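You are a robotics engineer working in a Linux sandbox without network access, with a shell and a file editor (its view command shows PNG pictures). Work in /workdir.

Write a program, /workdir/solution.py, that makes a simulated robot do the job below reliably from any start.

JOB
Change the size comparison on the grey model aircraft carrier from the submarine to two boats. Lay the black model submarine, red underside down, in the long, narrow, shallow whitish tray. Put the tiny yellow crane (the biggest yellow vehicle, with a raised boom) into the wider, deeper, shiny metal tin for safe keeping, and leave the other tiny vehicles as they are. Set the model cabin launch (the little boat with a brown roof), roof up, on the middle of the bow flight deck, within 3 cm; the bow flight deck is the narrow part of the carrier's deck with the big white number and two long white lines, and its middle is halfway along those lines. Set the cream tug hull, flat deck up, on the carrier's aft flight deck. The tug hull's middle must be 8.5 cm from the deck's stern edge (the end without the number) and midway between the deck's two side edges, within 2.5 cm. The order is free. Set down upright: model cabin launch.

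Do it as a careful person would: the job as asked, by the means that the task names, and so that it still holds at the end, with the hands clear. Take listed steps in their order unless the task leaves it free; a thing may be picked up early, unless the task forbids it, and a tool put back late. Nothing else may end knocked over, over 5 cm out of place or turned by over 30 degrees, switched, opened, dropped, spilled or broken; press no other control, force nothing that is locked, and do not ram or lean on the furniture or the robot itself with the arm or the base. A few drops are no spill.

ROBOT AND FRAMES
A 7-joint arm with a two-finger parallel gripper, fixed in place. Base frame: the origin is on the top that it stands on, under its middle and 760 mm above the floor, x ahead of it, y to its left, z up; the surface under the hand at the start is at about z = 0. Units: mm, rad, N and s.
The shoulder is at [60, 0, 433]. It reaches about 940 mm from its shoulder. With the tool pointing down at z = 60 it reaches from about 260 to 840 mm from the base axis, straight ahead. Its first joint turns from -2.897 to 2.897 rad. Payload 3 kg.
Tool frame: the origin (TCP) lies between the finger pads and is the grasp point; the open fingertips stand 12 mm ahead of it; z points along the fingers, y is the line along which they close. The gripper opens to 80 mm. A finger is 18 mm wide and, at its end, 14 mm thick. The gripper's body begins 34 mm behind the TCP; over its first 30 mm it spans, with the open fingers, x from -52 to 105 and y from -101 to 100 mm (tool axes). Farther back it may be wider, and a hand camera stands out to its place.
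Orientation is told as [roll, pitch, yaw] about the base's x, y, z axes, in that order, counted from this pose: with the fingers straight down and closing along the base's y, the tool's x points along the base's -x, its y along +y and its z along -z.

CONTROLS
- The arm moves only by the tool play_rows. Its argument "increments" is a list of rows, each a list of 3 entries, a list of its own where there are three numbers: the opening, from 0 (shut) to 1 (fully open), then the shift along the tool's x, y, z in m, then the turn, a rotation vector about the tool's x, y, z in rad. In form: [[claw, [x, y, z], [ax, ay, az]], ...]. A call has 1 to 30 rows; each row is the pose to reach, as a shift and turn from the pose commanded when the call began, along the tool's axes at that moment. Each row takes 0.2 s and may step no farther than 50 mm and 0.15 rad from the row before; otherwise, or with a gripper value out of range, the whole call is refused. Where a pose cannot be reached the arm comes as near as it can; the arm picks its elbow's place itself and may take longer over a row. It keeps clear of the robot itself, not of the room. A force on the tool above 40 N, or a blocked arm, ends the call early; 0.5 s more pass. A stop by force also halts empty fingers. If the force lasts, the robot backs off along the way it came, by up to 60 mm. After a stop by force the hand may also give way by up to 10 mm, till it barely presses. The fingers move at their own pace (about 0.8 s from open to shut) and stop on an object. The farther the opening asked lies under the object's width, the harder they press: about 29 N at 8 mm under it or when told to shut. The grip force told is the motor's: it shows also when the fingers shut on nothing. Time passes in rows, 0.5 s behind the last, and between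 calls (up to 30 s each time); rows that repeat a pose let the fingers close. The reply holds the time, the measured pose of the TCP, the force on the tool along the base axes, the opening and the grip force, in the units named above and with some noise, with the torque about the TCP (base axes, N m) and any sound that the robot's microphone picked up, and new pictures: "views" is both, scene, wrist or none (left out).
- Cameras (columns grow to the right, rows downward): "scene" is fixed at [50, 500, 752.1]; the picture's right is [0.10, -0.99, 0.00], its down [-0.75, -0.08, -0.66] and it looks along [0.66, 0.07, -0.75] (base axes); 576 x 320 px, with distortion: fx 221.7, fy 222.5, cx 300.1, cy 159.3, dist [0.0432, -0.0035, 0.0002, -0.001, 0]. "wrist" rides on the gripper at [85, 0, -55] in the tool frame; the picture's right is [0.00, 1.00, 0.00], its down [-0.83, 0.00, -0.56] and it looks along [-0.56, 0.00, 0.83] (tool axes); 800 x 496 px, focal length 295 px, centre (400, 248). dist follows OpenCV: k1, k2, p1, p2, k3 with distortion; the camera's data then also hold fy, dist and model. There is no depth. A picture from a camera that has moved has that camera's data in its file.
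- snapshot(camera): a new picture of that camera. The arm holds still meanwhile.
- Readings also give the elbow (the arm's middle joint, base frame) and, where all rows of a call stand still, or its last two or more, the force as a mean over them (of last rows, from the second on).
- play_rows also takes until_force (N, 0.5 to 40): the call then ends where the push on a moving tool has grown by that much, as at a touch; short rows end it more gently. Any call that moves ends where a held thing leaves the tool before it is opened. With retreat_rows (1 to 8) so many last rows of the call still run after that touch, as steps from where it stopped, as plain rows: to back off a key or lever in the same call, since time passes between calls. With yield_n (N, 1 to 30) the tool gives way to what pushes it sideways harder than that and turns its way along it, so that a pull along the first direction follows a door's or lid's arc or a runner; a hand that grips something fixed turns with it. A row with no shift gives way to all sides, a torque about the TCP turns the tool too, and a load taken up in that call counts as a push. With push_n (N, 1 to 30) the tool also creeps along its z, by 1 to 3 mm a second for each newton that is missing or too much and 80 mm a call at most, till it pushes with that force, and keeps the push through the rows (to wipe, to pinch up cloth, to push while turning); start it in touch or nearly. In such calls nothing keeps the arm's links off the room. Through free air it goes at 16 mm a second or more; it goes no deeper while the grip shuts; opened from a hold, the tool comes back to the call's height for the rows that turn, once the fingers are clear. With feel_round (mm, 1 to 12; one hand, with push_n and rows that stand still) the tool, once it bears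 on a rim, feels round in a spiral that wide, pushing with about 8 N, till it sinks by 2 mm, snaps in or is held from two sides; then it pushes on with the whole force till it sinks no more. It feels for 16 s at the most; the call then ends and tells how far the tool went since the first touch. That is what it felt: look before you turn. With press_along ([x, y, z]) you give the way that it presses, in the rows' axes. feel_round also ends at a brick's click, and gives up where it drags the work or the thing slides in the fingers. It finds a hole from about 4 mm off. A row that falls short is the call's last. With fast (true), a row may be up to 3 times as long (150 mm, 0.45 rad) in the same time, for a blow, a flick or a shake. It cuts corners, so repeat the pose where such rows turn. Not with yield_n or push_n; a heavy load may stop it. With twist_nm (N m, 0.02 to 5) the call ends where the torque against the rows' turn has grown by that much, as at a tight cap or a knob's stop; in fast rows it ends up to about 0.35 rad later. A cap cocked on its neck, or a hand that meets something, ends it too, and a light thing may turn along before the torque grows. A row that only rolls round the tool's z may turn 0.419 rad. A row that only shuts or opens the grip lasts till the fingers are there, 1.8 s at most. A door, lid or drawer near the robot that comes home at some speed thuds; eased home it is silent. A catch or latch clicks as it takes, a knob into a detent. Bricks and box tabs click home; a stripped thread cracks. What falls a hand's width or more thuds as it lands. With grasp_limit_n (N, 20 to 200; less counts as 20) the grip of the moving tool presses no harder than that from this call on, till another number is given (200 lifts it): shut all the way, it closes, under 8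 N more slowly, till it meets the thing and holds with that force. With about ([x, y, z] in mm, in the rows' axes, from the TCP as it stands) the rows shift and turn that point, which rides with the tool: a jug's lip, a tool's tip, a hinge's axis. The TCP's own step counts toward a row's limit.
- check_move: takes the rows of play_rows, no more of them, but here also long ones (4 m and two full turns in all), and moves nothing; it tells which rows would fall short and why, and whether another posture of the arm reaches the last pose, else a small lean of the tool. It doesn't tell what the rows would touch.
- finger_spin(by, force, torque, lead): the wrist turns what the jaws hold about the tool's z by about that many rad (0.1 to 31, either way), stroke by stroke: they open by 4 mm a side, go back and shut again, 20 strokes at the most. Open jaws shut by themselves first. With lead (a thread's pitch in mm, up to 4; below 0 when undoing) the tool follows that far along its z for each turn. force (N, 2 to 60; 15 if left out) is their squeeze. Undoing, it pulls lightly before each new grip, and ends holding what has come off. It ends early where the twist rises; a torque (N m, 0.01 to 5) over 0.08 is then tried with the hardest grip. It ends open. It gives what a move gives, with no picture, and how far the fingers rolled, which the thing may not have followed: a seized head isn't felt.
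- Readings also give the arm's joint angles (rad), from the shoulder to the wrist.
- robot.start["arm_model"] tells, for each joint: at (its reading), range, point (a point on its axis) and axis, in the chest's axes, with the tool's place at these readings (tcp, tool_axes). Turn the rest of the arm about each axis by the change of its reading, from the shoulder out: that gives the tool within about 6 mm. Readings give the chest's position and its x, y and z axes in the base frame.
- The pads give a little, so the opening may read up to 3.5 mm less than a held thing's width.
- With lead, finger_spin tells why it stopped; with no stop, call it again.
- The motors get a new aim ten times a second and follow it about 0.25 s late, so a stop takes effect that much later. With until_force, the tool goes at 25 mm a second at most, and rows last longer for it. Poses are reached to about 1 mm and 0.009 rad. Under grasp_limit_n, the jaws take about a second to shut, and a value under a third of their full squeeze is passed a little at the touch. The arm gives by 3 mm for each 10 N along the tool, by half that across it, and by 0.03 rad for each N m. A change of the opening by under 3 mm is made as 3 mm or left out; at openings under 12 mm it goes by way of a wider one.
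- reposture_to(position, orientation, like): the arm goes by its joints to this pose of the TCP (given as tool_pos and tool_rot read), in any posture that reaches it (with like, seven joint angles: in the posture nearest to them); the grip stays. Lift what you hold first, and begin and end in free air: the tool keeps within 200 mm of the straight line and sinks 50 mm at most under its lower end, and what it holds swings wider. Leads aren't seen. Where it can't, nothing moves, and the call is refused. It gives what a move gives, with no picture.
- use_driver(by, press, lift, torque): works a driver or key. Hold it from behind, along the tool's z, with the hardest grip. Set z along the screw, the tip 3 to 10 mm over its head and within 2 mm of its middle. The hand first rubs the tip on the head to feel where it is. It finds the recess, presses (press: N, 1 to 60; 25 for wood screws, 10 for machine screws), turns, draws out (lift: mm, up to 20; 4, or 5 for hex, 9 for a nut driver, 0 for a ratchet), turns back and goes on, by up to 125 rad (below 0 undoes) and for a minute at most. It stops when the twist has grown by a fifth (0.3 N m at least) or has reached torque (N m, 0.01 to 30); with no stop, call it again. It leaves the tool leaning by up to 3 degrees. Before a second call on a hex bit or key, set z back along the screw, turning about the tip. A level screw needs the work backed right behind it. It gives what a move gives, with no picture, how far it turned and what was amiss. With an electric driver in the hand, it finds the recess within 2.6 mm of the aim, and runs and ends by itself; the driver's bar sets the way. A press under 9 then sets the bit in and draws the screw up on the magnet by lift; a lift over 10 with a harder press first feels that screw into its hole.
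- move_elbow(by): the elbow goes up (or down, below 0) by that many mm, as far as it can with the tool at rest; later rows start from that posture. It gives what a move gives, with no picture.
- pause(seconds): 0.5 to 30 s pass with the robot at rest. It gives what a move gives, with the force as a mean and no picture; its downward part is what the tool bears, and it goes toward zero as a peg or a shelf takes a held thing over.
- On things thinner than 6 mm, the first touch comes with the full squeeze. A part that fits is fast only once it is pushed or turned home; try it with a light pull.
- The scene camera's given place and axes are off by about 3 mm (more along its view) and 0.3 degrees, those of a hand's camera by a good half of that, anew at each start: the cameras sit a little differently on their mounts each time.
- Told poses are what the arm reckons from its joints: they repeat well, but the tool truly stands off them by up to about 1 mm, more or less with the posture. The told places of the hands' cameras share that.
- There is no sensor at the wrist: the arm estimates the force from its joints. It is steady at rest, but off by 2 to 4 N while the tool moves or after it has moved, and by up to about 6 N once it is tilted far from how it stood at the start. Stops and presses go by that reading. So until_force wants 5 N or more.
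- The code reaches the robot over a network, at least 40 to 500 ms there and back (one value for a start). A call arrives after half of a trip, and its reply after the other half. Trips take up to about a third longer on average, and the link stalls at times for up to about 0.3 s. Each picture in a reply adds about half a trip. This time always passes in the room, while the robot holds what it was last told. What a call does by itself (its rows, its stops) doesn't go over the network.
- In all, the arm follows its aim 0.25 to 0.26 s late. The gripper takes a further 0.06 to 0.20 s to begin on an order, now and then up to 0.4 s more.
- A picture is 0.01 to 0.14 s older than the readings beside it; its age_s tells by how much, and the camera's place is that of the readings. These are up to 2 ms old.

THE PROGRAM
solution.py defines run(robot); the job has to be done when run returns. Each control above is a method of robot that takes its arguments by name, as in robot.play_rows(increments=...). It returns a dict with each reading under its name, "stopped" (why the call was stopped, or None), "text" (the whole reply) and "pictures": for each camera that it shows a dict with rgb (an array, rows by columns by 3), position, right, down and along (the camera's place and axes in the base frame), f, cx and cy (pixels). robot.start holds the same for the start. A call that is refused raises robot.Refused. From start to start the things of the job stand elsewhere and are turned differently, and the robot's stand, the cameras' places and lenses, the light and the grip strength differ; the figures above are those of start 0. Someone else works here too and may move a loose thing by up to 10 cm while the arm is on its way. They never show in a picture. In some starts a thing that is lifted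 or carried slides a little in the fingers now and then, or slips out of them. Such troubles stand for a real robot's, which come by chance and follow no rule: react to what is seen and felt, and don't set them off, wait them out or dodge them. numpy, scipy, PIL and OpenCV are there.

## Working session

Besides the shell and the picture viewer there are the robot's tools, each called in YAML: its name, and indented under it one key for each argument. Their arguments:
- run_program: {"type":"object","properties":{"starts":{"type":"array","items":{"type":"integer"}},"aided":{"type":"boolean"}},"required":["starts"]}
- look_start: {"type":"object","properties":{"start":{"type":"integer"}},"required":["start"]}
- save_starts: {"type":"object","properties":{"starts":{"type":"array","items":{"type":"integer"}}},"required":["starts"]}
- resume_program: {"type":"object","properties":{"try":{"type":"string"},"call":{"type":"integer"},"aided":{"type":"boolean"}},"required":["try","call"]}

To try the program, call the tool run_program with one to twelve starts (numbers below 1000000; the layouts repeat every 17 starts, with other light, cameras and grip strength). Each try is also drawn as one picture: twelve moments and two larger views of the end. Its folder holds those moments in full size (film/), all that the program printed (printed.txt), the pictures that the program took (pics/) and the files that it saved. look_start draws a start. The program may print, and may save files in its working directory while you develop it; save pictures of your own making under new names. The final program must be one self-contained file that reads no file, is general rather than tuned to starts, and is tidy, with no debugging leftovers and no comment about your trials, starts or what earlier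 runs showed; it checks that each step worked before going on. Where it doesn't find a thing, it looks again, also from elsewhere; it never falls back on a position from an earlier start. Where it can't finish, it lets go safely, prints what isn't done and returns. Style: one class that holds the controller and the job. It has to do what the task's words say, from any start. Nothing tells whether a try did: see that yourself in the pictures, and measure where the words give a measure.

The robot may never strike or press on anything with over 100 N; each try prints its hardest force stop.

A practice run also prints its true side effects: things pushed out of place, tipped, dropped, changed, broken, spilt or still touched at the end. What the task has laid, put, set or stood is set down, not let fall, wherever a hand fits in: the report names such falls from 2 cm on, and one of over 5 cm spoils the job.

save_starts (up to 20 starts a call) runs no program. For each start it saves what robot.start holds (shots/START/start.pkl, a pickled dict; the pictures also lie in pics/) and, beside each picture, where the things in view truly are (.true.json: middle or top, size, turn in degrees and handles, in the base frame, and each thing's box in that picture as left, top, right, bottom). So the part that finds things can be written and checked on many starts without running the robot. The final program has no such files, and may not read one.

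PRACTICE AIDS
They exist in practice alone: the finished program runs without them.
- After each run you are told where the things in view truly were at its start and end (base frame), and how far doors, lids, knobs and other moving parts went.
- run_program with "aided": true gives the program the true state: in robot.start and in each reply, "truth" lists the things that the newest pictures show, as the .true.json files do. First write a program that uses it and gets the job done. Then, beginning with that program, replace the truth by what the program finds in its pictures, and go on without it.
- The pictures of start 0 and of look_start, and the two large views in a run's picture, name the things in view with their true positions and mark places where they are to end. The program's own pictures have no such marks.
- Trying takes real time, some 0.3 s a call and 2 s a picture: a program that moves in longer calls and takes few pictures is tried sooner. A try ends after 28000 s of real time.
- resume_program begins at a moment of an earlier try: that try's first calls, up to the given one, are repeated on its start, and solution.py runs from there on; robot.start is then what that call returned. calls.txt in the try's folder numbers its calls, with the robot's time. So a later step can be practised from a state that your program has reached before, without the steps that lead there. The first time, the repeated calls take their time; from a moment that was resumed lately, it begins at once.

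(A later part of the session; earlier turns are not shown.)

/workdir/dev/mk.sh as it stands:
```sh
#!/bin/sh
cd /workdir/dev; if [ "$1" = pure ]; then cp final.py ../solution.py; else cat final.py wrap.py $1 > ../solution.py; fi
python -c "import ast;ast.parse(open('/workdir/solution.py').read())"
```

```bash
cd /workdir/dev; sed -n 790,1240p final.py
```

```text
        return [place for i, place in enumerate(found) if all(norm((place - better)[:2]) > 40 for better in found[:i])]

    def search_deck(self, name):
        found = self.search(name, [self.view], self.places['carrier'], 280)
        return [place for score, place in found if score >= WORTH_A_LOOK * SIGHTS[name].seen and place[2] == DECK_Z]

    def guesses(self, name):
        """Places to look at for a thing, and whether from a new side: where it was, on the deck, then anywhere."""
        if name in self.places:
            yield self.places[name], False
            yield self.places[name], True
        if self.load:
            return
        if name in TARGETS:
            self.locate('carrier')
            yield from ((place, False) for place in self.search_deck(name)[:1])
        yield from ((place, False) for place in self.search_overview(name)[:2])
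        self.look_round((100, 65, 30, -5, -40), np.pi / 4)
        yield from ((place, True) for place in self.search_overview(name)[:3])

    def locate(self, name):
        """Finds a thing and measures its place in a view that has it near the middle."""
        sight = SIGHTS[name]
        for guess, from_elsewhere in self.guesses(name):
            for again in (False, True):
                view = self.look_at(name, guess, from_elsewhere and not again)
                score, place = (self.search(name, [view], guess, 130) + [(0, guess)])[0]
                centred, guess = norm(place[:3] - guess[:3]) < 40, place
                if centred and score >= sight.found:
                    self.note(name, place)
                    return
                if centred or score < WORTH_A_LOOK * sight.seen:
                    break
        raise LookupError(f'the {name} is nowhere to be seen')

    def note(self, name, place):
        """Keeps a thing's place, with what else the last view tells about handling it."""
        if name in TARGETS and name in self.places and norm(place[:3] - self.places[name][:3]) > 15:
            self.blocked_grips.clear()
            self.missed.discard(name)
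        self.places[name] = place
        if name == 'submarine':
            self.submarine_roll = self.measure_roll(place, self.view, 4)[0]
        if name == 'crane' and place[2] == DECK_Z:
            carrier = self.places['carrier']
            self.vehicles = [np.r_[spot[:3], carrier[3]]
                             for spot in self.yellow_spots(self.view, place[:2] - 200, place[:2] + 200, DECK_Z)
                             if self.support(spot) == DECK_Z and norm(spot[:2] - place[:2]) > 9
                             and norm(DECK_PATCHES - within(carrier, spot)[:2], axis=1).min() > 9]

    def track(self, name):
        """Measures a thing's place anew in the last view; tells whether it is still about where it was."""
        before = self.places[name]
        place, score = self.best_fit(name, before, self.view, NUDGES[name])
        turn = wrap(2 * (place[3] - before[3])) / 2
        there = score >= SIGHTS[name].seen and norm(place[:2] - before[:2]) < 10 and abs(turn) < 0.25
        if there and name != 'carrier':  # a part of the carrier tells its place less well than the whole
            self.places[name] = np.r_[place[:3], before[3] + turn]
        return there

    def survey(self):
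        """Measures the camera's mount and finds all things roughly."""
        self.look_round((-15, 15, 45, 75), np.pi / 2)
        self.camera_offset = self.camera_offset_in(self.overview)
        for view in self.overview:
            view.eye += view.axes.T @ CAMERA_AXES @ self.camera_offset
        for name in ('carrier', 'tray', 'tin', 'tug', 'launch'):
            for place in self.search_overview(name)[:1]:
                self.places[name] = place
        self.locate('carrier')
        for name in ('submarine', 'crane'):
            for place in self.search_deck(name)[:1]:
                self.note(name, place)

    # ------------------------------------------------------------------------------------------ plans

    def grasp_pose(self, place, grip, flip, pitch):
        pose = self.pose(placed(place, [grip.along, 0, 0]), 0, pitch, place[3] + grip.turn + flip)
        return pose + UP * (grip.tip + FINGERTIP * np.cos(pitch) + 9 * abs(np.sin(pitch)) - (1 if pitch else 0))

    def carried(self, pose, place, goal):
        """The tool's pose once a thing that it took at one place stands at another."""
        return self.pose(placed(goal, within(place, pose)), pose[3], pose[4], pose[5] + goal[3] - place[3])

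    @staticmethod
    def as_load(name, place, grasp):
        """A thing in the fingers, with points of its parts in the tool's frame."""
        parts = [(placed(place, skin([solid[:4] + (0, solid[4])], 6)) - grasp[:3]) @ attitude(grasp)
                 for solid in SOLIDS[name]]
        return SimpleNamespace(name=name, place=place, grasp=grasp, parts=parts)

    def bare_spots(self, name):
        """Plain places on the bench, between the known things, where a thing can be put down for a new grip."""
        known = np.vstack([placed(place, box(*SOLIDS[thing][0][:4], 0, 0)) for thing, place in self.places.items()])
        bench, relief = cv2.convexHull(np.float32(known[:, :2])), self.relief(10, [name])
        x0, x1, y0, y1, _ = SOLIDS[name][0]
        area, spots = skin([(x0 - 12, x1 + 12, y0 - 28, y1 + 28, 0, 0)], 3), []
        for azimuth, radius, turn in product(np.radians(range(-60, 100, 3)), range(330, 631, 30), range(4)):
            spot = np.r_[self.centre + radius * np.array([np.cos(azimuth), np.sin(azimuth)]), 0, turn * np.pi / 4]
            points = placed(spot, area)
            if cv2.pointPolygonTest(bench, spot[:2].tolist(), False) < 0 or self.heights(relief, points).any():
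                continue
            for view in self.overview:
                pixels = self.project(view, points)
                if self.sample(view.free, pixels).all():
                    colours = self.sample(view.log, pixels)
                    unevenness = np.percentile(np.abs(colours - np.median(colours, 0)), 99.5)
                    spots.append((spot, 100 * unevenness + 0.02 * norm(spot[:2] - self.places[name][:2])))
        return sorted(spots, key=lambda spot: spot[1])[:4]

    def goals(self, name, target):
        """Free places where a thing may end at its target, each with a cost."""
        if target == 'bench':
            return [(spot + [0, 0, 0, flip], cost) for spot, cost in self.bare_spots(name) for flip in (0, np.pi)]
        base = self.places[target]
        if target != 'carrier':
            turns = (0, np.pi) if target == 'tray' else np.arange(8) * np.pi / 4
            return [(np.r_[base[:2], FLOOR_Z, base[3] + turn], 2 * abs(np.sin(turn))) for turn in turns]
        turns = np.radians([0, -20, 20, -40, 40, -60, 60] if name == 'launch' else [0])
        goals = [(np.r_[placed(base, DECK_GOALS[name] - [aft, 0, 0]), base[3] + flip + turn], 1.2 * aft + 9 * abs(turn))
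                 for flip in (0, np.pi) for turn in turns for aft in ((0, 6) if name == 'launch' else (0,))]
        relief, bottom = self.relief(1, [name]), skin([SOLIDS[name][0][:4] + (0, 0)], 4)
        return [(goal, cost) for goal, cost in goals if self.heights(relief, placed(goal, bottom)).max() <= DECK_Z]

    def reliefs(self, without):
        """Height maps for the hand's body, for the fingers, and for the fingers with room to spare."""
        return np.maximum(self.relief(4, without), self.relief(0)), self.relief(1, without), self.relief(4, without)

    def crowding(self, reliefs, pose, opening):
        """A cost that grows as the hand comes near other things; infinite where it would touch them."""
        for_hand, for_fingers, roomy = reliefs
        fingers = self.fingers(opening)
        room = self.clearance(for_hand, pose, HAND)
        if room < 4 or self.clearance(for_fingers, pose, fingers) < -1.5:
            return np.inf
        lowest = pose[2] + (HAND @ attitude(pose)[2]).min()
        return max(15 - room, 0) + 0.7 * max(CLUTTER_Z - lowest, 0) + 10 * (self.clearance(roomy, pose, fingers) < -1.5)

    def plan(self, name, target, dearest):
        """The easiest way to take a thing and set it down at a target, as (grip, flip, pitch, goal), or None."""
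        place, goals = self.places[name], self.goals(name, target)
        at_start = self.reliefs([name])
        at_end = at_start[:1] + self.reliefs([name, target])[1:] if target == 'tray' else at_start  # a tight fit
        takes = sorted((grip.cost + 20 * abs(pitch), grip, flip, pitch) for grip in GRIPS[name]
                       for flip in (0, np.pi) for pitch in PITCHES if (name, grip) not in self.blocked_grips)
        options = []
        for cost, grip, flip, pitch in takes:
            bound = options[7][0] if len(options) > 7 else dearest
            if cost > bound:
                break
            grasp = self.grasp_pose(place, grip, flip, pitch)
            cost += self.crowding(at_start, grasp, grip.opening)
            if cost < bound:
                cost += self.strain(grasp) + 0.3 * self.strain(grasp + 80 * UP)
            ends = []
            for goal, extra in goals if cost < bound else []:
                end = self.carried(grasp, place, goal)
                total = cost + extra + self.crowding(at_end, end, WIDTHS[name][1] + 5) + abs(end[5] - grasp[5])
                if total < bound:
                    ends.append((total + self.strain(end), grasp, end, (grip, flip, pitch, goal)))
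            options += [end for end in sorted(ends, key=lambda end: end[0])[:2] if end[0] < bound]
            options.sort(key=lambda option: option[0])
        for _, grasp, end, choice in options[:8]:
            there = self.paced(self.route(self.here(), grasp + 80 * UP, None), 60)
            across = self.paced(self.route(grasp, end, self.as_load(name, place, grasp)), 60)
            if self.in_reach(there[::4] + [grasp + 80 * UP, grasp] + across[::3] + [end]):
                return choice
        return None

    # ------------------------------------------------------------------------------------------ handling

    def check_room(self, name, pose):
        if self.clearance(self.relief(1, [name]), pose, HAND) < 0:
            raise RuntimeError('the hand has no room as things stand now')

    def pick(self, name, grip, flip, pitch):
        """Comes down on a thing in stages, measuring it anew at each, and takes it."""
        self.opening = grip.opening
        self.travel(self.grasp_pose(self.places[name], grip, flip, pitch) + 80 * UP)
        for height, step in ((32, 5), (0, 4), (None, None)):
            self.snapshot()
            if not self.track(name) and name not in self.missed:
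                self.missed.add(name)  # if a look from above finds it unmoved, that look is trusted
                raise RuntimeError('it does not show where it was')
            grasp = self.grasp_pose(self.places[name], grip, flip, pitch)
            self.check_room(name, grasp)
            if step and self.lower(grasp + height * UP, step) > 1.5:
                self.blocked_grips.add((name, grip))
                raise RuntimeError('something is in the way of the hand')
        self.set_opening(0.0, grasp_limit_n=24)
        if not WIDTHS[name][0] < self.state['gripper_width'] < WIDTHS[name][1]:
            self.blocked_grips.add((name, grip))
            self.set_opening(grip.opening)
            raise RuntimeError('the fingers did not get hold of it')
        grasp, place = self.here(), self.places[name]
        if name != 'crane':  # the fingers have drawn it to their middle and into line
            across = attitude(grasp)[:, 1]
            place = np.r_[place[:3] + across * ((grasp[:3] - place[:3]) @ across), grasp[5] - flip - grip.turn]
        self.load = self.as_load(name, place, grasp)
        if not self.shift(grasp + 35 * UP, 10):
            raise RuntimeError('it does not lift freely')

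    def bring_over(self, target, goal):
        """Carries the load over its goal and makes sure of the target there; gives the goal as then measured."""
        for _ in range(3):
            self.travel(self.carried(self.load.grasp, self.load.place, goal) + 50 * UP)
            if target == 'bench':
                return goal
            before = self.places[target]
            self.snapshot()
            seen = self.track(target)
            if not seen:
                self.locate(target)
            now = self.places[target]
            if target != 'carrier':  # tray and tin look the same from both ends
                now[3] = before[3] + wrap(2 * (now[3] - before[3])) / 2
            goal = np.r_[placed(now, within(before, goal)), goal[3] + now[3] - before[3]]
            if seen or norm(now[:2] - before[:2]) < 3:
                self.travel(self.carried(self.load.grasp, self.load.place, goal) + 50 * UP)
                return goal
        raise RuntimeError(f'the {target} does not stay in one place')

    def set_down(self, goal):
        """Lowers the load until it stands, which is earlier if it has slid down in the fingers, and lets go."""
        end = self.carried(self.load.grasp, self.load.place, goal) + 0.3 * UP
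        self.check_room(self.load.name, end)
        self.shift(end + 22 * UP, 8)
        left = self.lower(end, 1.6)
        for side in (1.5, -1.5, 0) if self.load.name == 'submarine' else ():  # a finger may have met the tray's rim
            if 2 < left < 7.5:
                aside = end + np.r_[side * attitude(end)[:, 1], 0, 0, 0]
                self.play([self.here() + 3 * UP] * 2 + [aside + (left + 3) * UP] * 2)
                left = self.lower(aside + (0 if side else left + 0.7) * UP, 1.6)
        if left > 15:
            raise RuntimeError('something is in the way under it')
        self.places[self.load.name] = goal
        self.release()

    def release(self):
        name, self.load = self.load.name, None
        self.blocked_grips.clear()
        width = self.state['gripper_width']
        if name == 'submarine':  # the tray leaves the fingers no room to open until they are above its rim
            self.set_opening(width + 3.1)
            self.shift(self.here() + 8 * UP, 4)
        self.set_opening(width + 12)
        self.rise(60)

    def transfer(self, name):
        """Moves a thing to its target or, where no one grip serves both ends, to a bare spot on the bench."""
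        if not self.goals(name, TARGETS[name]):
            raise LookupError('its place is not free')
        ways = [(TARGETS[name], 55), ('bench', 110), (TARGETS[name], 250), ('bench', 250)]
        if name == 'submarine' and abs(self.submarine_roll) > ON_ITS_SIDE:
            ways = ways[1::2]
        elif name == self.staged:
            ways = ways[2:]
        for target, dearest in ways:
            choice = self.plan(name, target, dearest)
            if choice:
                self.pick(name, *choice[:3])
                self.staged = None
                self.set_down(self.bring_over(target, choice[3]))
                self.staged = name if target == 'bench' else None
                return
        self.blocked_grips.clear()
        if name == 'submarine' and self.covers('tray', self.places[name]):
            self.tuck_in()
        else:
            self.make_room(name)

    def push_poses(self, name, point, way):
        """The easiest way to push a thing at a point with the side of the shut fingertips, as (cost, start, end)."""
        heading, reliefs, options = np.arctan2(way[1], way[0]), self.reliefs([name]), []
        ahead = turn_z(heading)[:, 0]
        for turn, pitch in product(np.arange(8) * np.pi / 4, (0, -0.25, 0.25, -0.4, 0.45)):
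            cos, sin = abs(np.cos(turn)), abs(np.sin(turn))
            touch = point - ahead * (9 * cos + 14 * sin) + [0, 0, FINGERTIP + 6 * abs(pitch)]
            ends = [self.pose(end, 0, pitch, heading + turn) for end in (touch - 5 * ahead, touch + way)]
            cost = sum(self.crowding(reliefs, end, 0) for end in ends) + 40 * (1 + cos) * abs(pitch) + 60 * cos * sin
            options.append((cost + (sum(map(self.strain, ends)) if cost < np.inf else 0), *ends))
        return min(options, key=lambda option: option[0])

    def push(self, name, point, way):
        cost, start, end = self.push_poses(name, point, way)
        if cost == np.inf:
            raise RuntimeError(f'the hand has no room to push the {name}')
        ahead = np.r_[way[:2] / norm(way[:2]), 0, 0, 0, 0]
        self.opening = 0.0
        self.travel(start + 50 * UP)
        if self.lower(start, 4) > 2:
            raise RuntimeError('something is in the way of the hand')
        self.play(self.paced([start, start + 5 * ahead, end], 2.5), until_force=12)
        self.shift(self.here() - 4 * ahead, 4)
        self.rise(60)

    def make_room(self, name):
        """Pushes a thing that cannot be taken into the open, or else the tray or the tin a little away from it."""
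        options = []
        if self.places[name][2] < DECK_Z:
            options = [(cost + self.push_poses(*push)[0], push) for cost, push in self.ways_apart(name)]
        cost, push = min(options, key=lambda option: option[0], default=(np.inf, None))
        if cost == np.inf:
            raise LookupError('the hand finds no room to take it and set it down')
        self.push(*push)
        if push[0] != name:
            self.pushed.add(push[0])
            self.locate(push[0])

    def ways_apart(self, name):
        """Pushes that give the hand room at a thing on the bench, as (cost, (what, point, way))."""
        place, reliefs, grip = self.places[name], self.reliefs([name]), GRIPS[name][0]
        for holder in {'tray', 'tin'} & set(self.places) - self.pushed:
            half, off = np.array(SOLIDS[holder][0][1:4:2]), within(self.places[holder], place)[:2]
            side = np.argmax(np.abs(off) - half)
            gap, away = abs(off[side]) - half[side], -np.sign(off[side]) * np.eye(3)[side]
            if -WALL < gap < 45:
                wall = placed(self.places[holder], away * (half[side] - WALL) + [0, 0, FLOOR_Z + 3])
                yield gap, (holder, wall, FINGER_ROOM * turn_z(self.places[holder][3]) @ away)
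        x0, x1, y0, y1, _ = SOLIDS[name][0]
        bottom = placed(place, skin([(x0, x1, y0, y1, 0, 0)], 4))
        for side in np.array([[x0, 0, 0], [x1, 0, 0], [0, y0, 0], [0, y1, 0]]):
            for length in (20, 40, 70, 100):
                way = -length * turn_z(place[3]) @ side / norm(side)
                if self.heights(reliefs[1], bottom + way).any():
                    break
                grasps = [self.grasp_pose(place + np.r_[way, 0], grip, flip, pitch)
                          for flip in (0, np.pi) for pitch in np.radians([0, -25, 30])]
                cost = min(self.crowding(reliefs, grasp, grip.opening) + self.strain(grasp) for grasp in grasps)
                if cost < np.inf:
                    yield 40 + cost + length / 4, (name, placed(place, side + [0, 0, 3]), way)

    def tuck_in(self):
        """Pushes that end of the submarine into the tray which sticks out the most."""
        tray = self.places['tray']
        ends = np.array([within(tray, end) for end in placed(self.places['submarine'], [[70, 0, 0], [-70, 0, 0]])])
        ways = (np.clip(ends, [-72, -8, 0], [72, 8, 0]) - ends) * [1, 1, 0]
        end, way = max(zip(ends, ways), key=lambda pair: norm(pair[1]))
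        extra = 6 * way / max(norm(way), 1e-6)
        self.push('submarine', placed(tray, np.r_[(end - extra)[:2], 15.5]), turn_z(tray[3]) @ (way + extra / 3))

    def roll_upright(self):
        """Takes a step toward bringing the submarine onto its keel."""
        place, roll = self.places['submarine'], abs(self.submarine_roll)
        ahead, sail = np.sign(self.submarine_roll) * turn_z(place[3])[:, 1], placed(place, [36, 0, 2 * HULL_RADIUS + 2])
        room = np.inf
        if self.covers('tray', place):
            ends = placed(place, [[50, 0, 0], [-30, 0, 0]]) - self.places['tray'][:3]
            across = turn_z(self.places['tray'][3])[:, 1]
            room = max(SOLIDS['tray'][0][3] - WALL - HULL_RADIUS - np.max(ends @ across * (across @ ahead)), 0)
        way = min(HULL_RADIUS * roll, room)
        if way > 0.7 * HULL_RADIUS * roll:
            self.stroke(placed(place, [-10, 0, 2 * HULL_RADIUS]), (2.3 * way + 2) * ahead)
        elif roll < ON_ITS_SIDE:  # against the wall it turns on the spot, with the sail as a lever
            lean, rise = 25 * np.sin(roll), 30 * (1 - np.cos(roll))
            self.push('submarine', sail - (lean + 2) * ahead, (lean + way) * ahead + [0, 0, rise])
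        else:  # the hull must come away from the wall before it can roll
            self.push('submarine', placed(place, [10, 0, 11.5]) + HULL_RADIUS * ahead, (room - 15) * ahead)

    def stroke(self, point, way):
        """Rolls the hull along under the shut fingertips, which rest on a point of its top."""
        heading, tool = np.arctan2(way[1], way[0]), point - way / 4 + [0, 0, FINGERTIP]
        start = min((self.pose(tool, 0, 0, heading + side * np.pi / 2) for side in (1, -1)), key=self.strain)
        self.opening = 0.0
        self.travel(start + 50 * UP)
        self.shift(start + 8 * UP, 5, until_force=7)
        if self.shift(start - 4 * UP, 1, until_force=5) or self.here()[2] > start[2] + 6:
            raise RuntimeError('the fingertips did not meet the hull')
        touch = self.here() - 0.8 * UP
        end = touch + np.r_[way, 0, 0, 0]
        self.play([touch, touch] + self.paced([touch, end], 2) + [end, end])
        self.shift(self.here() + 6 * UP, 2)
        self.rise(50)

    def let_go(self):
        """Puts a load back where it came from, or else down where it is, and takes the hand up and away."""
        if self.load:
            try:
                self.set_down(self.bring_over('bench', self.load.place))
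            except (RuntimeError, self.robot.Refused):
                if self.load:
                    self.expect_below(self.load.name)
                    self.shift(self.here() - UP * (self.here()[2] - FINGERTIP), 4, until_force=6)
                if self.load:
                    self.release()
        if self.clearance(self.relief(5), self.here(), self.fingers(self.opening)) < 40:
            self.rise(60)

    # ------------------------------------------------------------------------------------------ the job

    def at_goal(self, name):
        target = TARGETS[name]
        if target not in self.places:
            return False
        off = within(self.places[target], self.places[name])
        if target == 'carrier':
            return norm(off - DECK_GOALS[name]) < 17
        if target == 'tin':
            return self.covers('tin', self.places[name])
        skew = abs(np.sin(self.places[name][3] - self.places[target][3]))
        return abs(off[0]) < 15 and abs(off[1]) + 60 * skew < 19

    def settle(self, name):
        """Works on one thing until a fresh look shows it as it is to end; tells whether it came to that."""
        target = TARGETS[name]
        for attempts_left in reversed(range(9)):
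            try:
                self.locate(name)
                if not (self.at_goal(name) and self.track(target)):
                    self.locate(target)
                if self.places[name][2] < DECK_Z:
                    self.places[name][2] = self.perch(name)
                there = self.at_goal(name)
                roll = abs(self.submarine_roll) if name == 'submarine' else 0
                askew = roll > ASKEW if there else roll > ON_ITS_SIDE and name == self.staged
                if there and not askew:
                    return True
                if attempts_left:
                    self.roll_upright() if askew else self.transfer(name)
            except (RuntimeError, LookupError, self.robot.Refused) as trouble:
                print(f'{name}: {trouble}')
                self.let_go()
                if isinstance(trouble, LookupError):
                    break
        return False

    def run(self):
        undone = list(TARGETS)
        try:
            self.survey()
            for name in TARGETS:
                self.settle(name)
            undone = [name for name in TARGETS if not self.settle(name)]
        except (RuntimeError, LookupError, self.robot.Refused) as trouble:
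            print(f'Cannot go on: {trouble}')
            self.let_go()
        for name in undone:
            print(f'Not done: the {name} is not in its place at the {TARGETS[name]}.')
        if not undone:
            print('Done: submarine in the tray, crane in the tin, launch on the bow deck, tug hull on the aft deck.')


def run(robot):
    CarrierJob(robot).run()
```

```bash
cd /workdir/dev; ./mk.sh pure; cmp final.py ../solution.py && echo same; grep -n "truth\|open(\|pickle" ../solution.py
```

```text
same
```

run_program:
  starts: [200,201,202,203,204,205,206,207,208]
  aided: false

```text
start 200: the program ran to its end; ended at 214 s after 109 calls; force stops 0; side effects: none; picture: runs/027_start200/film.png
truly, at the start (base frame, mm): model submarine middle [555.0, -321.0, 99.0], turned -132.0 degrees; weighing tray top [328.0, -99.0, 1.0], turned 49.0 degrees; tiny crash crane middle [680.0, -201.0, 92.0], turned -135.0 degrees; offcut tin middle [486.0, 95.0, 14.0], turned -31.0 degrees; model cabin launch middle [482.0, -81.0, 16.0], turned -135.0 degrees; bow flight deck top [836.0, -86.0, 82.0], turned -135.0 degrees; tug hull middle [730.0, 158.0, 10.0], turned -130.0 degrees; aft flight deck top [568.0, -334.0, 82.0], turned -135.0 degrees; tiny folded-wing radar plane middle [606.0, -107.0, 12.0], turned -135.0 degrees; tiny narrow delta jet middle [624.0, -78.0, 9.0], turned -135.0 degrees; sprue stub middle [582.0, -136.0, 2.0], turned -135.0 degrees; tiny wide-winged bomber middle [649.0, -125.0, 28.0], turned -135.0 degrees; tiny short-winged fighter middle [652.0, -53.0, 8.0], turned -135.0 degrees; sprue stub middle [548.0, -161.0, 2.0], turned -135.0 degrees; aircraft sprue middle [658.0, -83.0, 18.0], turned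 -135.0 degrees; sprue stub middle [560.0, -168.0, 2.0], turned -135.0 degrees
truly, at the end (base frame, mm): model submarine middle [328.0, -98.0, 21.0], turned -131.0 degrees; weighing tray top [328.0, -99.0, 1.0], turned 49.0 degrees; offcut tin middle [486.0, 95.0, 14.0], turned -31.0 degrees; model cabin launch middle [833.0, -90.0, 98.0], turned -135.0 degrees; bow flight deck top [836.0, -86.0, 82.0], turned -135.0 degrees; tug hull middle [567.0, -335.0, 92.0], turned -135.0 degrees; aft flight deck top [568.0, -334.0, 82.0], turned -135.0 degrees; short dark pinned offcut middle [503.0, -256.0, 4.0], turned -135.0 degrees; thick dark runner with an end pin middle [473.0, -278.0, 5.0], turned -135.0 degrees; dark T-shaped runner middle [478.0, -258.0, 5.0], turned -135.0 degrees; very thin light sprue rod middle [465.0, -262.0, 4.0], turned -135.0 degrees; long light runner with a short branch middle [451.0, -267.0, 5.0], turned -135.0 degrees; light runner with three pins middle [441.0, -292.0, 5.0], turned -135.0 degrees; plain light sprue rod middle [438.0, -310.0, 4.0], turned -135.0 degrees; short light pinned offcut middle [460.0, -248.0, 4.0], turned -135.0 degrees; long light runner with a long branch middle [448.0, -255.0, 5.0], turned -135.0 degrees
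truly, parts that move: kitchen scale tare button slides from 0 (shut) to 2 (open) mm: -0 at the start, -0 to -0 on the way, -0 at the end; booklet cover turns from 0 (shut) to 180 (open) degrees: -0 at the start, -0 to -0 on the way, -0 at the end
Done: submarine in the tray, crane in the tin, launch on the bow deck, tug hull on the aft deck.

start 201: the program ran to its end; ended at 391 s after 182 calls; force stops 0; side effects: none; picture: runs/027_start201/film.png
truly, at the start (base frame, mm): model submarine middle [619.0, 215.0, 99.0], turned -87.0 degrees; weighing tray top [301.0, 212.0, 1.0], turned 61.0 degrees; tiny crash crane middle [623.0, 388.0, 92.0], turned -90.0 degrees; offcut tin middle [248.0, 403.0, 14.0], turned 11.0 degrees; model cabin launch middle [441.0, 495.0, 16.0], turned -90.0 degrees; bow flight deck top [652.0, 580.0, 82.0], turned -90.0 degrees; tug hull middle [447.0, 625.0, 10.0], turned -85.0 degrees; aft flight deck top [638.0, 215.0, 82.0], turned -90.0 degrees; frigate hull middle [180.0, 640.0, 9.0], turned -93.0 degrees; destroyer hull middle [250.0, 650.0, 9.0], turned -78.0 degrees; tiny jet middle [190.0, 222.0, 4.0], turned -90.0 degrees; spare runner middle [190.0, 220.0, 2.0], turned -90.0 degrees; weighing tray middle [301.0, 212.0, 7.0], turned 61.0 degrees
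truly, at the end (base frame, mm): model submarine middle [298.0, 206.0, 21.0], turned -118.0 degrees; weighing tray top [288.0, 217.0, 1.0], turned 62.0 degrees; offcut tin middle [248.0, 403.0, 14.0], turned 11.0 degrees; model cabin launch middle [654.0, 581.0, 98.0], turned 51.0 degrees; bow flight deck top [650.0, 580.0, 82.0], turned -90.0 degrees; tug hull middle [637.0, 215.0, 92.0], turned -90.0 degrees; aft flight deck top [638.0, 215.0, 82.0], turned -90.0 degrees; short dark pinned offcut middle [537.0, 225.0, 4.0], turned -90.0 degrees; thick dark runner with an end pin middle [531.0, 188.0, 5.0], turned -90.0 degrees; dark T-shaped runner middle [521.0, 205.0, 5.0], turned -90.0 degrees; very thin light sprue rod middle [514.0, 193.0, 4.0], turned -90.0 degrees; light runner with three pins middle [518.0, 155.0, 5.0], turned -90.0 degrees; plain light sprue rod middle [529.0, 140.0, 4.0], turned -90.0 degrees; long light runner with a short branch middle [508.0, 180.0, 5.0], turned -90.0 degrees; short light pinned offcut middle [500.0, 200.0, 4.0], turned -90.0 degrees; long light runner with a long branch middle [497.0, 186.0, 5.0], turned -90.0 degrees
truly, parts that move: dial turns from 0 (shut) to 355 (open) degrees: 0 at the start, 0 to 0 on the way, 0 at the end; booklet cover turns from 0 (shut) to 180 (open) degrees: -0 at the start, -0 to -0 on the way, -0 at the end
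submarine: it does not show where it was
submarine: it slipped out of the fingers
submarine: it slipped out of the fingers
Done: submarine in the tray, crane in the tin, launch on the bow deck, tug hull on the aft deck.

start 202: the program ran to its end; ended at 227 s after 109 calls; force stops 0; side effects: none; picture: runs/027_start202/film.png
truly, at the start (base frame, mm): model submarine middle [619.0, 215.0, 99.0], turned -87.0 degrees; weighing tray top [272.0, 226.0, 1.0], turned 94.0 degrees; tiny crash crane middle [623.0, 388.0, 92.0], turned -90.0 degrees; offcut tin middle [306.0, 446.0, 14.0], turned 174.0 degrees; model cabin launch middle [215.0, 326.0, 16.0], turned -90.0 degrees; bow flight deck top [652.0, 580.0, 82.0], turned -90.0 degrees; tug hull middle [377.0, 697.0, 10.0], turned -85.0 degrees; aft flight deck top [638.0, 215.0, 82.0], turned -90.0 degrees; frigate hull middle [180.0, 640.0, 9.0], turned -93.0 degrees; destroyer hull middle [250.0, 650.0, 9.0], turned -78.0 degrees; tiny jet middle [190.0, 222.0, 4.0], turned -90.0 degrees; spare runner middle [190.0, 220.0, 2.0], turned -90.0 degrees
truly, at the end (base frame, mm): model submarine middle [273.0, 226.0, 21.0], turned -85.0 degrees; weighing tray top [272.0, 226.0, 1.0], turned 94.0 degrees; tiny crash crane middle [306.0, 447.0, 14.0], turned -31.0 degrees; offcut tin middle [306.0, 446.0, 14.0], turned 174.0 degrees; tug hull middle [641.0, 215.0, 92.0], turned -89.0 degrees; aft flight deck top [638.0, 215.0, 82.0], turned -90.0 degrees; short dark pinned offcut middle [537.0, 225.0, 4.0], turned -90.0 degrees; thick dark runner with an end pin middle [531.0, 188.0, 5.0], turned -90.0 degrees; dark T-shaped runner middle [521.0, 205.0, 5.0], turned -90.0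 degrees; very thin light sprue rod middle [514.0, 193.0, 4.0], turned -90.0 degrees; plain light sprue rod middle [529.0, 140.0, 4.0], turned -90.0 degrees; light runner with three pins middle [518.0, 155.0, 5.0], turned -90.0 degrees; long light runner with a short branch middle [508.0, 180.0, 5.0], turned -90.0 degrees; short light pinned offcut middle [500.0, 200.0, 4.0], turned -90.0 degrees; long light runner with a long branch middle [497.0, 186.0, 5.0], turned -90.0 degrees; short thin dark sprue rod middle [498.0, 227.0, 4.0], turned -90.0 degrees
truly, parts that move: dial turns from 0 (shut) to 355 (open) degrees: 0 at the start, 0 to 0 on the way, 0 at the end; booklet cover turns from 0 (shut) to 180 (open) degrees: -0 at the start, -0 to -0 on the way, -0 at the end; turntable platter turns from 0 (shut) to 360 (open) degrees: -0 at the start, -0 to -0 on the way, -0 at the end; kitchen scale tare button slides from 0 (shut) to 2 (open) mm: -0 at the start, -0 to -0 on the way, -0 at the end
Done: submarine in the tray, crane in the tin, launch on the bow deck, tug hull on the aft deck.

start 203: the program ran to its end; ended at 280 s after 130 calls; force stops 0; side effects: none; picture: runs/027_start203/film.png
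truly, at the start (base frame, mm): model submarine middle [619.0, 265.0, 99.0], turned -87.0 degrees; weighing tray top [306.0, 257.0, 1.0], turned -81.0 degrees; tiny crash crane middle [623.0, 438.0, 92.0], turned -90.0 degrees; offcut tin middle [364.0, 475.0, 14.0], turned -169.0 degrees; model cabin launch middle [373.0, 262.0, 16.0], turned -90.0 degrees; bow flight deck top [652.0, 630.0, 82.0], turned -90.0 degrees; tug hull middle [373.0, 752.0, 10.0], turned -85.0 degrees; aft flight deck top [638.0, 265.0, 82.0], turned -90.0 degrees; dial middle [520.0, -160.0, 48.0], turned to 0.0 degrees (shut 0.0, open 355.0); kitchen timer middle [520.0, -160.0, 17.0], turned -90.0 degrees; booklet cover middle [464.0, 180.0, 3.0], turned to -0.0 degrees (shut 0.0, open 180.0); instruction booklet middle [464.0, 180.0, 1.0], turned -91.0 degrees; plain light sprue rod middle [529.0, 191.0, 4.0], turned -90.0 degrees; light runner with three pins middle [518.0, 205.0, 5.0], turned -90.0 degrees; stubby thick light offcut middle [490.0, 212.0, 5.0], turned -90.0 degrees; thin dark sprue rod middle [497.0, 214.0, 4.0], turned -87.0 degrees
truly, at the end (base frame, mm): model submarine middle [306.0, 257.0, 21.0], turned -81.0 degrees; weighing tray top [306.0, 257.0, 1.0], turned -81.0 degrees; tiny crash crane middle [364.0, 476.0, 14.0], turned -14.0 degrees; offcut tin middle [364.0, 475.0, 14.0], turned -169.0 degrees; model cabin launch middle [649.0, 625.0, 98.0], turned -130.0 degrees; bow flight deck top [652.0, 630.0, 82.0], turned -90.0 degrees; tug hull middle [638.0, 264.0, 92.0], turned -89.0 degrees; aft flight deck top [638.0, 265.0, 82.0], turned -90.0 degrees; thick dark runner with an end pin middle [527.0, 239.0, 5.0], turned -89.0 degrees; short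 dark pinned offcut middle [533.0, 276.0, 4.0], turned -89.0 degrees; dark T-shaped runner middle [517.0, 256.0, 5.0], turned -90.0 degrees; very thin light sprue rod middle [511.0, 244.0, 4.0], turned -90.0 degrees; plain light sprue rod middle [526.0, 192.0, 4.0], turned -89.0 degrees; light runner with three pins middle [515.0, 206.0, 5.0], turned -89.0 degrees; long light runner with a short branch middle [505.0, 231.0, 5.0], turned -89.0 degrees; short light pinned offcut middle [497.0, 251.0, 4.0], turned -89.0 degrees
truly, parts that move: dial turns from 0 (shut) to 355 (open) degrees: 0 at the start, 0 to 0 on the way, 0 at the end; booklet cover turns from 0 (shut) to 180 (open) degrees: -0 at the start, -0 to -0 on the way, -0 at the end; turntable platter turns from 0 (shut) to 360 (open) degrees: -0 at the start, -0 to -0 on the way, -0 at the end; kitchen scale tare button slides from 0 (shut) to 2 (open) mm: -0 at the start, -0 to -0 on the way, -0 at the end; turntable switch slides from 0 (shut) to 10 (open) mm: 0 at the start, 0 to 0 on the way, 0 at the end
Done: submarine in the tray, crane in the tin, launch on the bow deck, tug hull on the aft deck.

start 204: the program ran to its end; ended at 248 s after 109 calls; force stops 0; side effects: none; picture: runs/027_start204/film.png
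truly, at the start (base frame, mm): model submarine middle [619.0, 215.0, 99.0], turned -87.0 degrees; weighing tray top [324.0, 156.0, 1.0], turned -86.0 degrees; tiny crash crane middle [623.0, 388.0, 92.0], turned -90.0 degrees; offcut tin middle [394.0, 483.0, 14.0], turned -64.0 degrees; model cabin launch middle [249.0, 443.0, 16.0], turned -90.0 degrees; bow flight deck top [652.0, 580.0, 82.0], turned -90.0 degrees; tug hull middle [362.0, 682.0, 10.0], turned -85.0 degrees; aft flight deck top [638.0, 215.0, 82.0], turned -90.0 degrees; tiny jet middle [190.0, 222.0, 4.0], turned -90.0 degrees; spare runner middle [190.0, 220.0, 2.0], turned -90.0 degrees; frigate hull middle [180.0, 640.0, 9.0], turned -93.0 degrees; destroyer hull middle [250.0, 650.0, 9.0], turned -78.0 degrees; weighing tray middle [324.0, 156.0, 7.0], turned -86.0 degrees; cork sanding block middle [190.0, 50.0, 12.0], turned -82.0 degrees
truly, at the end (base frame, mm): model submarine middle [323.0, 156.0, 21.0], turned -86.0 degrees; weighing tray top [324.0, 156.0, 1.0], turned -86.0 degrees; tiny crash crane middle [394.0, 483.0, 14.0], turned -48.0 degrees; offcut tin middle [394.0, 483.0, 14.0], turned -64.0 degrees; tug hull middle [638.0, 215.0, 92.0], turned -90.0 degrees; aft flight deck top [638.0, 215.0, 82.0], turned -90.0 degrees; short dark pinned offcut middle [537.0, 225.0, 4.0], turned -90.0 degrees; thick dark runner with an end pin middle [531.0, 188.0, 5.0], turned -90.0 degrees; dark T-shaped runner middle [521.0, 205.0, 5.0], turned -90.0 degrees; very thin light sprue rod middle [514.0, 194.0, 4.0], turned -90.0 degrees; long light runner with a short branch middle [508.0, 180.0, 5.0], turned -90.0 degrees; light runner with three pins middle [518.0, 155.0, 5.0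], turned -90.0 degrees; plain light sprue rod middle [529.0, 141.0, 4.0], turned -90.0 degrees; short light pinned offcut middle [500.0, 200.0, 4.0], turned -90.0 degrees; long light runner with a long branch middle [497.0, 186.0, 5.0], turned -90.0 degrees; short thin dark sprue rod middle [498.0, 227.0, 4.0], turned -90.0 degrees
truly, parts that move: dial turns from 0 (shut) to 355 (open) degrees: 0 at the start, 0 to 0 on the way, 0 at the end; booklet cover turns from 0 (shut) to 180 (open) degrees: -0 at the start, -0 to -0 on the way, -0 at the end; turntable platter turns from 0 (shut) to 360 (open) degrees: -0 at the start, -0 to -0 on the way, -0 at the end; kitchen scale tare button slides from 0 (shut) to 2 (open) mm: -0 at the start, -0 to -0 on the way, -0 at the end
Done: submarine in the tray, crane in the tin, launch on the bow deck, tug hull on the aft deck.

start 205: the program ran to its end; ended at 278 s after 141 calls; force stops 0; side effects: none; picture: runs/027_start205/film.png
truly, at the start (base frame, mm): model submarine middle [619.0, 165.0, 99.0], turned -87.0 degrees; weighing tray top [320.0, 162.0, 1.0], turned 87.0 degrees; tiny crash crane middle [623.0, 338.0, 92.0], turned -90.0 degrees; offcut tin middle [389.0, 455.0, 14.0], turned -88.0 degrees; model cabin launch middle [238.0, 159.0, 16.0], turned -90.0 degrees; bow flight deck top [652.0, 530.0, 82.0], turned -90.0 degrees; tug hull middle [355.0, 587.0, 10.0], turned -85.0 degrees; aft flight deck top [638.0, 165.0, 82.0], turned -90.0 degrees; weighing tray middle [320.0, 162.0, 7.0], turned 87.0 degrees; tiny folded-wing radar plane middle [505.0, 353.0, 12.0], turned -90.0 degrees; spare runner middle [190.0, 170.0, 2.0], turned -90.0 degrees; tiny narrow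 delta jet middle [497.0, 386.0, 9.0], turned -90.0 degrees; sprue corner middle [497.0, 212.0, 2.0], turned -90.0 degrees; tiny wide-winged bomber middle [548.0, 370.0, 28.0], turned -90.0 degrees; tiny short-winged fighter middle [498.0, 424.0, 8.0], turned -90.0 degrees; aircraft sprue middle [524.0, 406.0, 18.0], turned -90.0 degrees
truly, at the end (base frame, mm): model submarine middle [319.0, 161.0, 21.0], turned -92.0 degrees; weighing tray top [320.0, 162.0, 1.0], turned 87.0 degrees; tiny crash crane middle [389.0, 456.0, 14.0], turned -68.0 degrees; offcut tin middle [389.0, 455.0, 14.0], turned -88.0 degrees; tug hull middle [641.0, 165.0, 92.0], turned -92.0 degrees; aft flight deck top [638.0, 165.0, 82.0], turned -90.0 degrees; short dark pinned offcut middle [537.0, 175.0, 4.0], turned -90.0 degrees; thick dark runner with an end pin middle [531.0, 138.0, 5.0], turned -90.0 degrees; dark T-shaped runner middle [521.0, 155.0, 5.0], turned -90.0 degrees; very thin light sprue rod middle [514.0, 143.0, 4.0], turned -90.0 degrees; long light runner with a short branch middle [508.0, 130.0, 5.0], turned -90.0 degrees; light runner with three pins middle [518.0, 105.0, 5.0], turned -90.0 degrees; plain light sprue rod middle [529.0, 90.0, 4.0], turned -90.0 degrees; short light pinned offcut middle [500.0, 150.0, 4.0], turned -90.0 degrees; model aircraft carrier middle [636.0, 354.0, 96.0], turned -90.0 degrees; long light runner with a long branch middle [497.0, 136.0, 5.0], turned -90.0 degrees
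truly, parts that move: dial turns from 0 (shut) to 355 (open) degrees: 0 at the start, 0 to 0 on the way, 0 at the end; booklet cover turns from 0 (shut) to 180 (open) degrees: -0 at the start, -0 to -0 on the way, -0 at the end; kitchen scale tare button slides from 0 (shut) to 2 (open) mm: -0 at the start, -0 to -0 on the way, -0 at the end
tug: it does not show where it was
Done: submarine in the tray, crane in the tin, launch on the bow deck, tug hull on the aft deck.

start 206: the program ran to its end; ended at 298 s after 128 calls; force stops 0; side effects: none; picture: runs/027_start206/film.png
truly, at the start (base frame, mm): model submarine middle [619.0, 265.0, 99.0], turned -87.0 degrees; weighing tray top [290.0, 229.0, 1.0], turned 105.0 degrees; offcut tin middle [350.0, 530.0, 14.0], turned 0.0 degrees; model cabin launch middle [418.0, 354.0, 16.0], turned -90.0 degrees; bow flight deck top [652.0, 630.0, 82.0], turned -90.0 degrees; tug hull middle [372.0, 746.0, 10.0], turned -85.0 degrees; aft flight deck top [638.0, 265.0, 82.0], turned -90.0 degrees; dial middle [520.0, -160.0, 48.0], turned to 0.0 degrees (shut 0.0, open 355.0); kitchen timer middle [520.0, -160.0, 17.0], turned -90.0 degrees; booklet cover middle [464.0, 180.0, 3.0], turned to -0.0 degrees (shut 0.0, open 180.0); instruction booklet middle [464.0, 180.0, 1.0], turned -91.0 degrees; plain light sprue rod middle [529.0, 191.0, 4.0], turned -90.0 degrees; light runner with three pins middle [518.0, 205.0, 5.0], turned -90.0 degrees; stubby thick light offcut middle [490.0, 212.0, 5.0], turned -90.0 degrees; thin dark sprue rod middle [497.0, 214.0, 4.0], turned -87.0 degrees; long light runner with a short branch middle [508.0, 230.0, 5.0], turned -90.0 degrees
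truly, at the end (base frame, mm): model submarine middle [296.0, 231.0, 21.0], turned -75.0 degrees; weighing tray top [290.0, 229.0, 1.0], turned 105.0 degrees; tiny crash crane middle [349.0, 530.0, 14.0], turned -25.0 degrees; offcut tin middle [350.0, 530.0, 14.0], turned 0.0 degrees; model cabin launch middle [654.0, 630.0, 98.0], turned 51.0 degrees; bow flight deck top [652.0, 630.0, 82.0], turned -90.0 degrees; tug hull middle [637.0, 265.0, 92.0], turned -90.0 degrees; aft flight deck top [638.0, 265.0, 82.0], turned -90.0 degrees; thick dark runner with an end pin middle [531.0, 238.0, 5.0], turned -90.0 degrees; short dark pinned offcut middle [537.0, 275.0, 4.0], turned -90.0 degrees; dark T-shaped runner middle [521.0, 255.0, 5.0], turned -90.0 degrees; very thin light sprue rod middle [514.0, 244.0, 4.0], turned -90.0 degrees; plain light sprue rod middle [529.0, 191.0, 4.0], turned -90.0 degrees; light runner with three pins middle [518.0, 205.0, 5.0], turned -90.0 degrees; long light runner with a short branch middle [508.0, 230.0, 5.0], turned -90.0 degrees; short light pinned offcut middle [500.0, 250.0, 4.0], turned -90.0 degrees
truly, parts that move: dial turns from 0 (shut) to 355 (open) degrees: 0 at the start, 0 to 0 on the way, 0 at the end; booklet cover turns from 0 (shut) to 180 (open) degrees: -0 at the start, -0 to -0 on the way, -0 at the end; kitchen scale tare button slides from 0 (shut) to 2 (open) mm: -0 at the start, -0 to -0 on the way, -0 at the end
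submarine: it does not show where it was
Done: submarine in the tray, crane in the tin, launch on the bow deck, tug hull on the aft deck.

start 207: the program ran to its end; ended at 241 s after 119 calls; force stops 0; side effects: none; picture: runs/027_start207/film.png
truly, at the start (base frame, mm): model submarine middle [619.0, 265.0, 99.0], turned -87.0 degrees; weighing tray top [347.0, 310.0, 1.0], turned 95.0 degrees; tiny crash crane middle [623.0, 438.0, 92.0], turned -90.0 degrees; offcut tin middle [303.0, 516.0, 14.0], turned -87.0 degrees; model cabin launch middle [206.0, 429.0, 16.0], turned -90.0 degrees; bow flight deck top [652.0, 630.0, 82.0], turned -90.0 degrees; tug hull middle [434.0, 683.0, 10.0], turned -85.0 degrees; aft flight deck top [638.0, 265.0, 82.0], turned -90.0 degrees; frigate hull middle [180.0, 690.0, 9.0], turned -93.0 degrees; tiny jet middle [190.0, 272.0, 4.0], turned -90.0 degrees; spare runner middle [190.0, 270.0, 2.0], turned -90.0 degrees; destroyer hull middle [250.0, 700.0, 9.0], turned -78.0 degrees; weighing tray middle [347.0, 310.0, 7.0], turned 95.0 degrees; tiny narrow delta jet middle [497.0, 486.0, 9.0], turned -90.0 degrees; tiny short-winged fighter middle [498.0, 524.0, 8.0], turned -90.0 degrees; cork sanding block middle [190.0, 100.0, 12.0], turned -82.0 degrees
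truly, at the end (base frame, mm): model submarine middle [347.0, 310.0, 21.0], turned -85.0 degrees; weighing tray top [347.0, 310.0, 1.0], turned 95.0 degrees; tiny crash crane middle [304.0, 515.0, 14.0], turned -110.0 degrees; offcut tin middle [303.0, 516.0, 14.0], turned -87.0 degrees; tug hull middle [640.0, 266.0, 92.0], turned -90.0 degrees; aft flight deck top [638.0, 265.0, 82.0], turned -90.0 degrees; thick dark runner with an end pin middle [531.0, 238.0, 5.0], turned -90.0 degrees; short dark pinned offcut middle [537.0, 275.0, 4.0], turned -90.0 degrees; dark T-shaped runner middle [521.0, 255.0, 5.0], turned -90.0 degrees; very thin light sprue rod middle [514.0, 243.0, 4.0], turned -90.0 degrees; plain light sprue rod middle [529.0, 190.0, 4.0], turned -90.0 degrees; light runner with three pins middle [518.0, 205.0, 5.0], turned -90.0 degrees; long light runner with a short branch middle [508.0, 230.0, 5.0], turned -90.0 degrees; short light pinned offcut middle [500.0, 250.0, 4.0], turned -90.0 degrees; long light runner with a long branch middle [497.0, 236.0, 5.0], turned -90.0 degrees; short thin dark sprue rod middle [498.0, 277.0, 4.0], turned -90.0 degrees
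truly, parts that move: dial turns from 0 (shut) to 355 (open) degrees: 0 at the start, 0 to 0 on the way, 0 at the end; booklet cover turns from 0 (shut) to 180 (open) degrees: -0 at the start, -0 to -0 on the way, -0 at the end; turntable platter turns from 0 (shut) to 360 (open) degrees: -0 at the start, -0 to -0 on the way, -0 at the end; kitchen scale tare button slides from 0 (shut) to 2 (open) mm: -0 at the start, -0 to -0 on the way, -0 at the end
crane: it does not show where it was
Done: submarine in the tray, crane in the tin, launch on the bow deck, tug hull on the aft deck.

start 208: the program ran to its end; ended at 299 s after 139 calls; force stops 0; side effects: none; picture: runs/027_start208/film.png
truly, at the start (base frame, mm): model submarine middle [619.0, 215.0, 99.0], turned -87.0 degrees; weighing tray top [301.0, 200.0, 1.0], turned -125.0 degrees; tiny crash crane middle [623.0, 388.0, 92.0], turned -90.0 degrees; offcut tin middle [223.0, 393.0, 14.0], turned 97.0 degrees; model cabin launch middle [389.0, 447.0, 16.0], turned -90.0 degrees; bow flight deck top [652.0, 580.0, 82.0], turned -90.0 degrees; tug hull middle [369.0, 591.0, 10.0], turned -85.0 degrees; aft flight deck top [638.0, 215.0, 82.0], turned -90.0 degrees; tiny jet middle [190.0, 222.0, 4.0], turned -90.0 degrees; spare runner middle [190.0, 220.0, 2.0], turned -90.0 degrees; frigate hull middle [180.0, 640.0, 9.0], turned -93.0 degrees; destroyer hull middle [250.0, 650.0, 9.0], turned -78.0 degrees; weighing tray middle [301.0, 200.0, 7.0], turned -125.0 degrees; tiny narrow delta jet middle [497.0, 436.0, 9.0], turned -90.0 degrees; tiny folded-wing radar plane middle [505.0, 403.0, 12.0], turned -90.0 degrees; tiny short-winged fighter middle [498.0, 474.0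, 8.0], turned -90.0 degrees
truly, at the end (base frame, mm): model submarine middle [305.0, 195.0, 21.0], turned -124.0 degrees; weighing tray top [301.0, 200.0, 1.0], turned -124.0 degrees; offcut tin middle [223.0, 393.0, 14.0], turned 97.0 degrees; tug hull middle [639.0, 215.0, 92.0], turned -90.0 degrees; aft flight deck top [638.0, 215.0, 82.0], turned -90.0 degrees; short dark pinned offcut middle [537.0, 225.0, 4.0], turned -90.0 degrees; thick dark runner with an end pin middle [531.0, 188.0, 5.0], turned -90.0 degrees; dark T-shaped runner middle [521.0, 205.0, 5.0], turned -90.0 degrees; very thin light sprue rod middle [514.0, 193.0, 4.0], turned -90.0 degrees; plain light sprue rod middle [529.0, 140.0, 4.0], turned -90.0 degrees; light runner with three pins middle [518.0, 155.0, 5.0], turned -90.0 degrees; long light runner with a short branch middle [508.0, 180.0, 5.0], turned -90.0 degrees; short light pinned offcut middle [500.0, 200.0, 4.0], turned -90.0 degrees; long light runner with a long branch middle [497.0, 186.0, 5.0], turned -90.0 degrees; short thin dark sprue rod middle [498.0, 227.0, 4.0], turned -90.0 degrees; model aircraft carrier middle [636.0, 404.0, 96.0], turned -90.0 degrees
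truly, parts that move: dial turns from 0 (shut) to 355 (open) degrees: 0 at the start, 0 to 0 on the way, 0 at the end; booklet cover turns from 0 (shut) to 180 (open) degrees: -0 at the start, -0 to -0 on the way, -0 at the end; kitchen scale tare button slides from 0 (shut) to 2 (open) mm: -0 at the start, -0 to -0 on the way, -0 at the end
submarine: it does not show where it was
Done: submarine in the tray, crane in the tin, launch on the bow deck, tug hull on the aft deck.
```

```bash
cd /workdir/runs; ls 027_start201 027_start201/film; ls 027_start201/pics | tail -8; python -c "
from PIL import Image
import glob
for f in sorted(glob.glob('027_start201/film/*'))+['027_start201/film.png']: print(f, Image.open(f).size)"
```

```text
027_start201:
calls.txt
film
film.png
pics
printed.txt
solution.py

027_start201/film:
00_0s.png
01_31s.png
02_62s.png
03_82s.png
04_104s.png
05_126s.png
06_164s.png
07_197s.png
08_231s.png
09_273s.png
10_342s.png
11_391s.png
209_wrist.json
209_wrist.png
212_wrist.json
212_wrist.png
215_wrist.json
215_wrist.png
217_wrist.json
217_wrist.png
027_start201/film/00_0s.png (640, 400)
027_start201/film/01_31s.png (640, 400)
027_start201/film/02_62s.png (640, 400)
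027_start201/film/03_82s.png (640, 400)
027_start201/film/04_104s.png (640, 400)
027_start201/film/05_126s.png (640, 400)
027_start201/film/06_164s.png (640, 400)
027_start201/film/07_197s.png (640, 400)
027_start201/film/08_231s.png (640, 400)
027_start201/film/09_273s.png (640, 400)
027_start201/film/10_342s.png (640, 400)
027_start201/film/11_391s.png (640, 400)
027_start201/film.png (1280, 1000)
```

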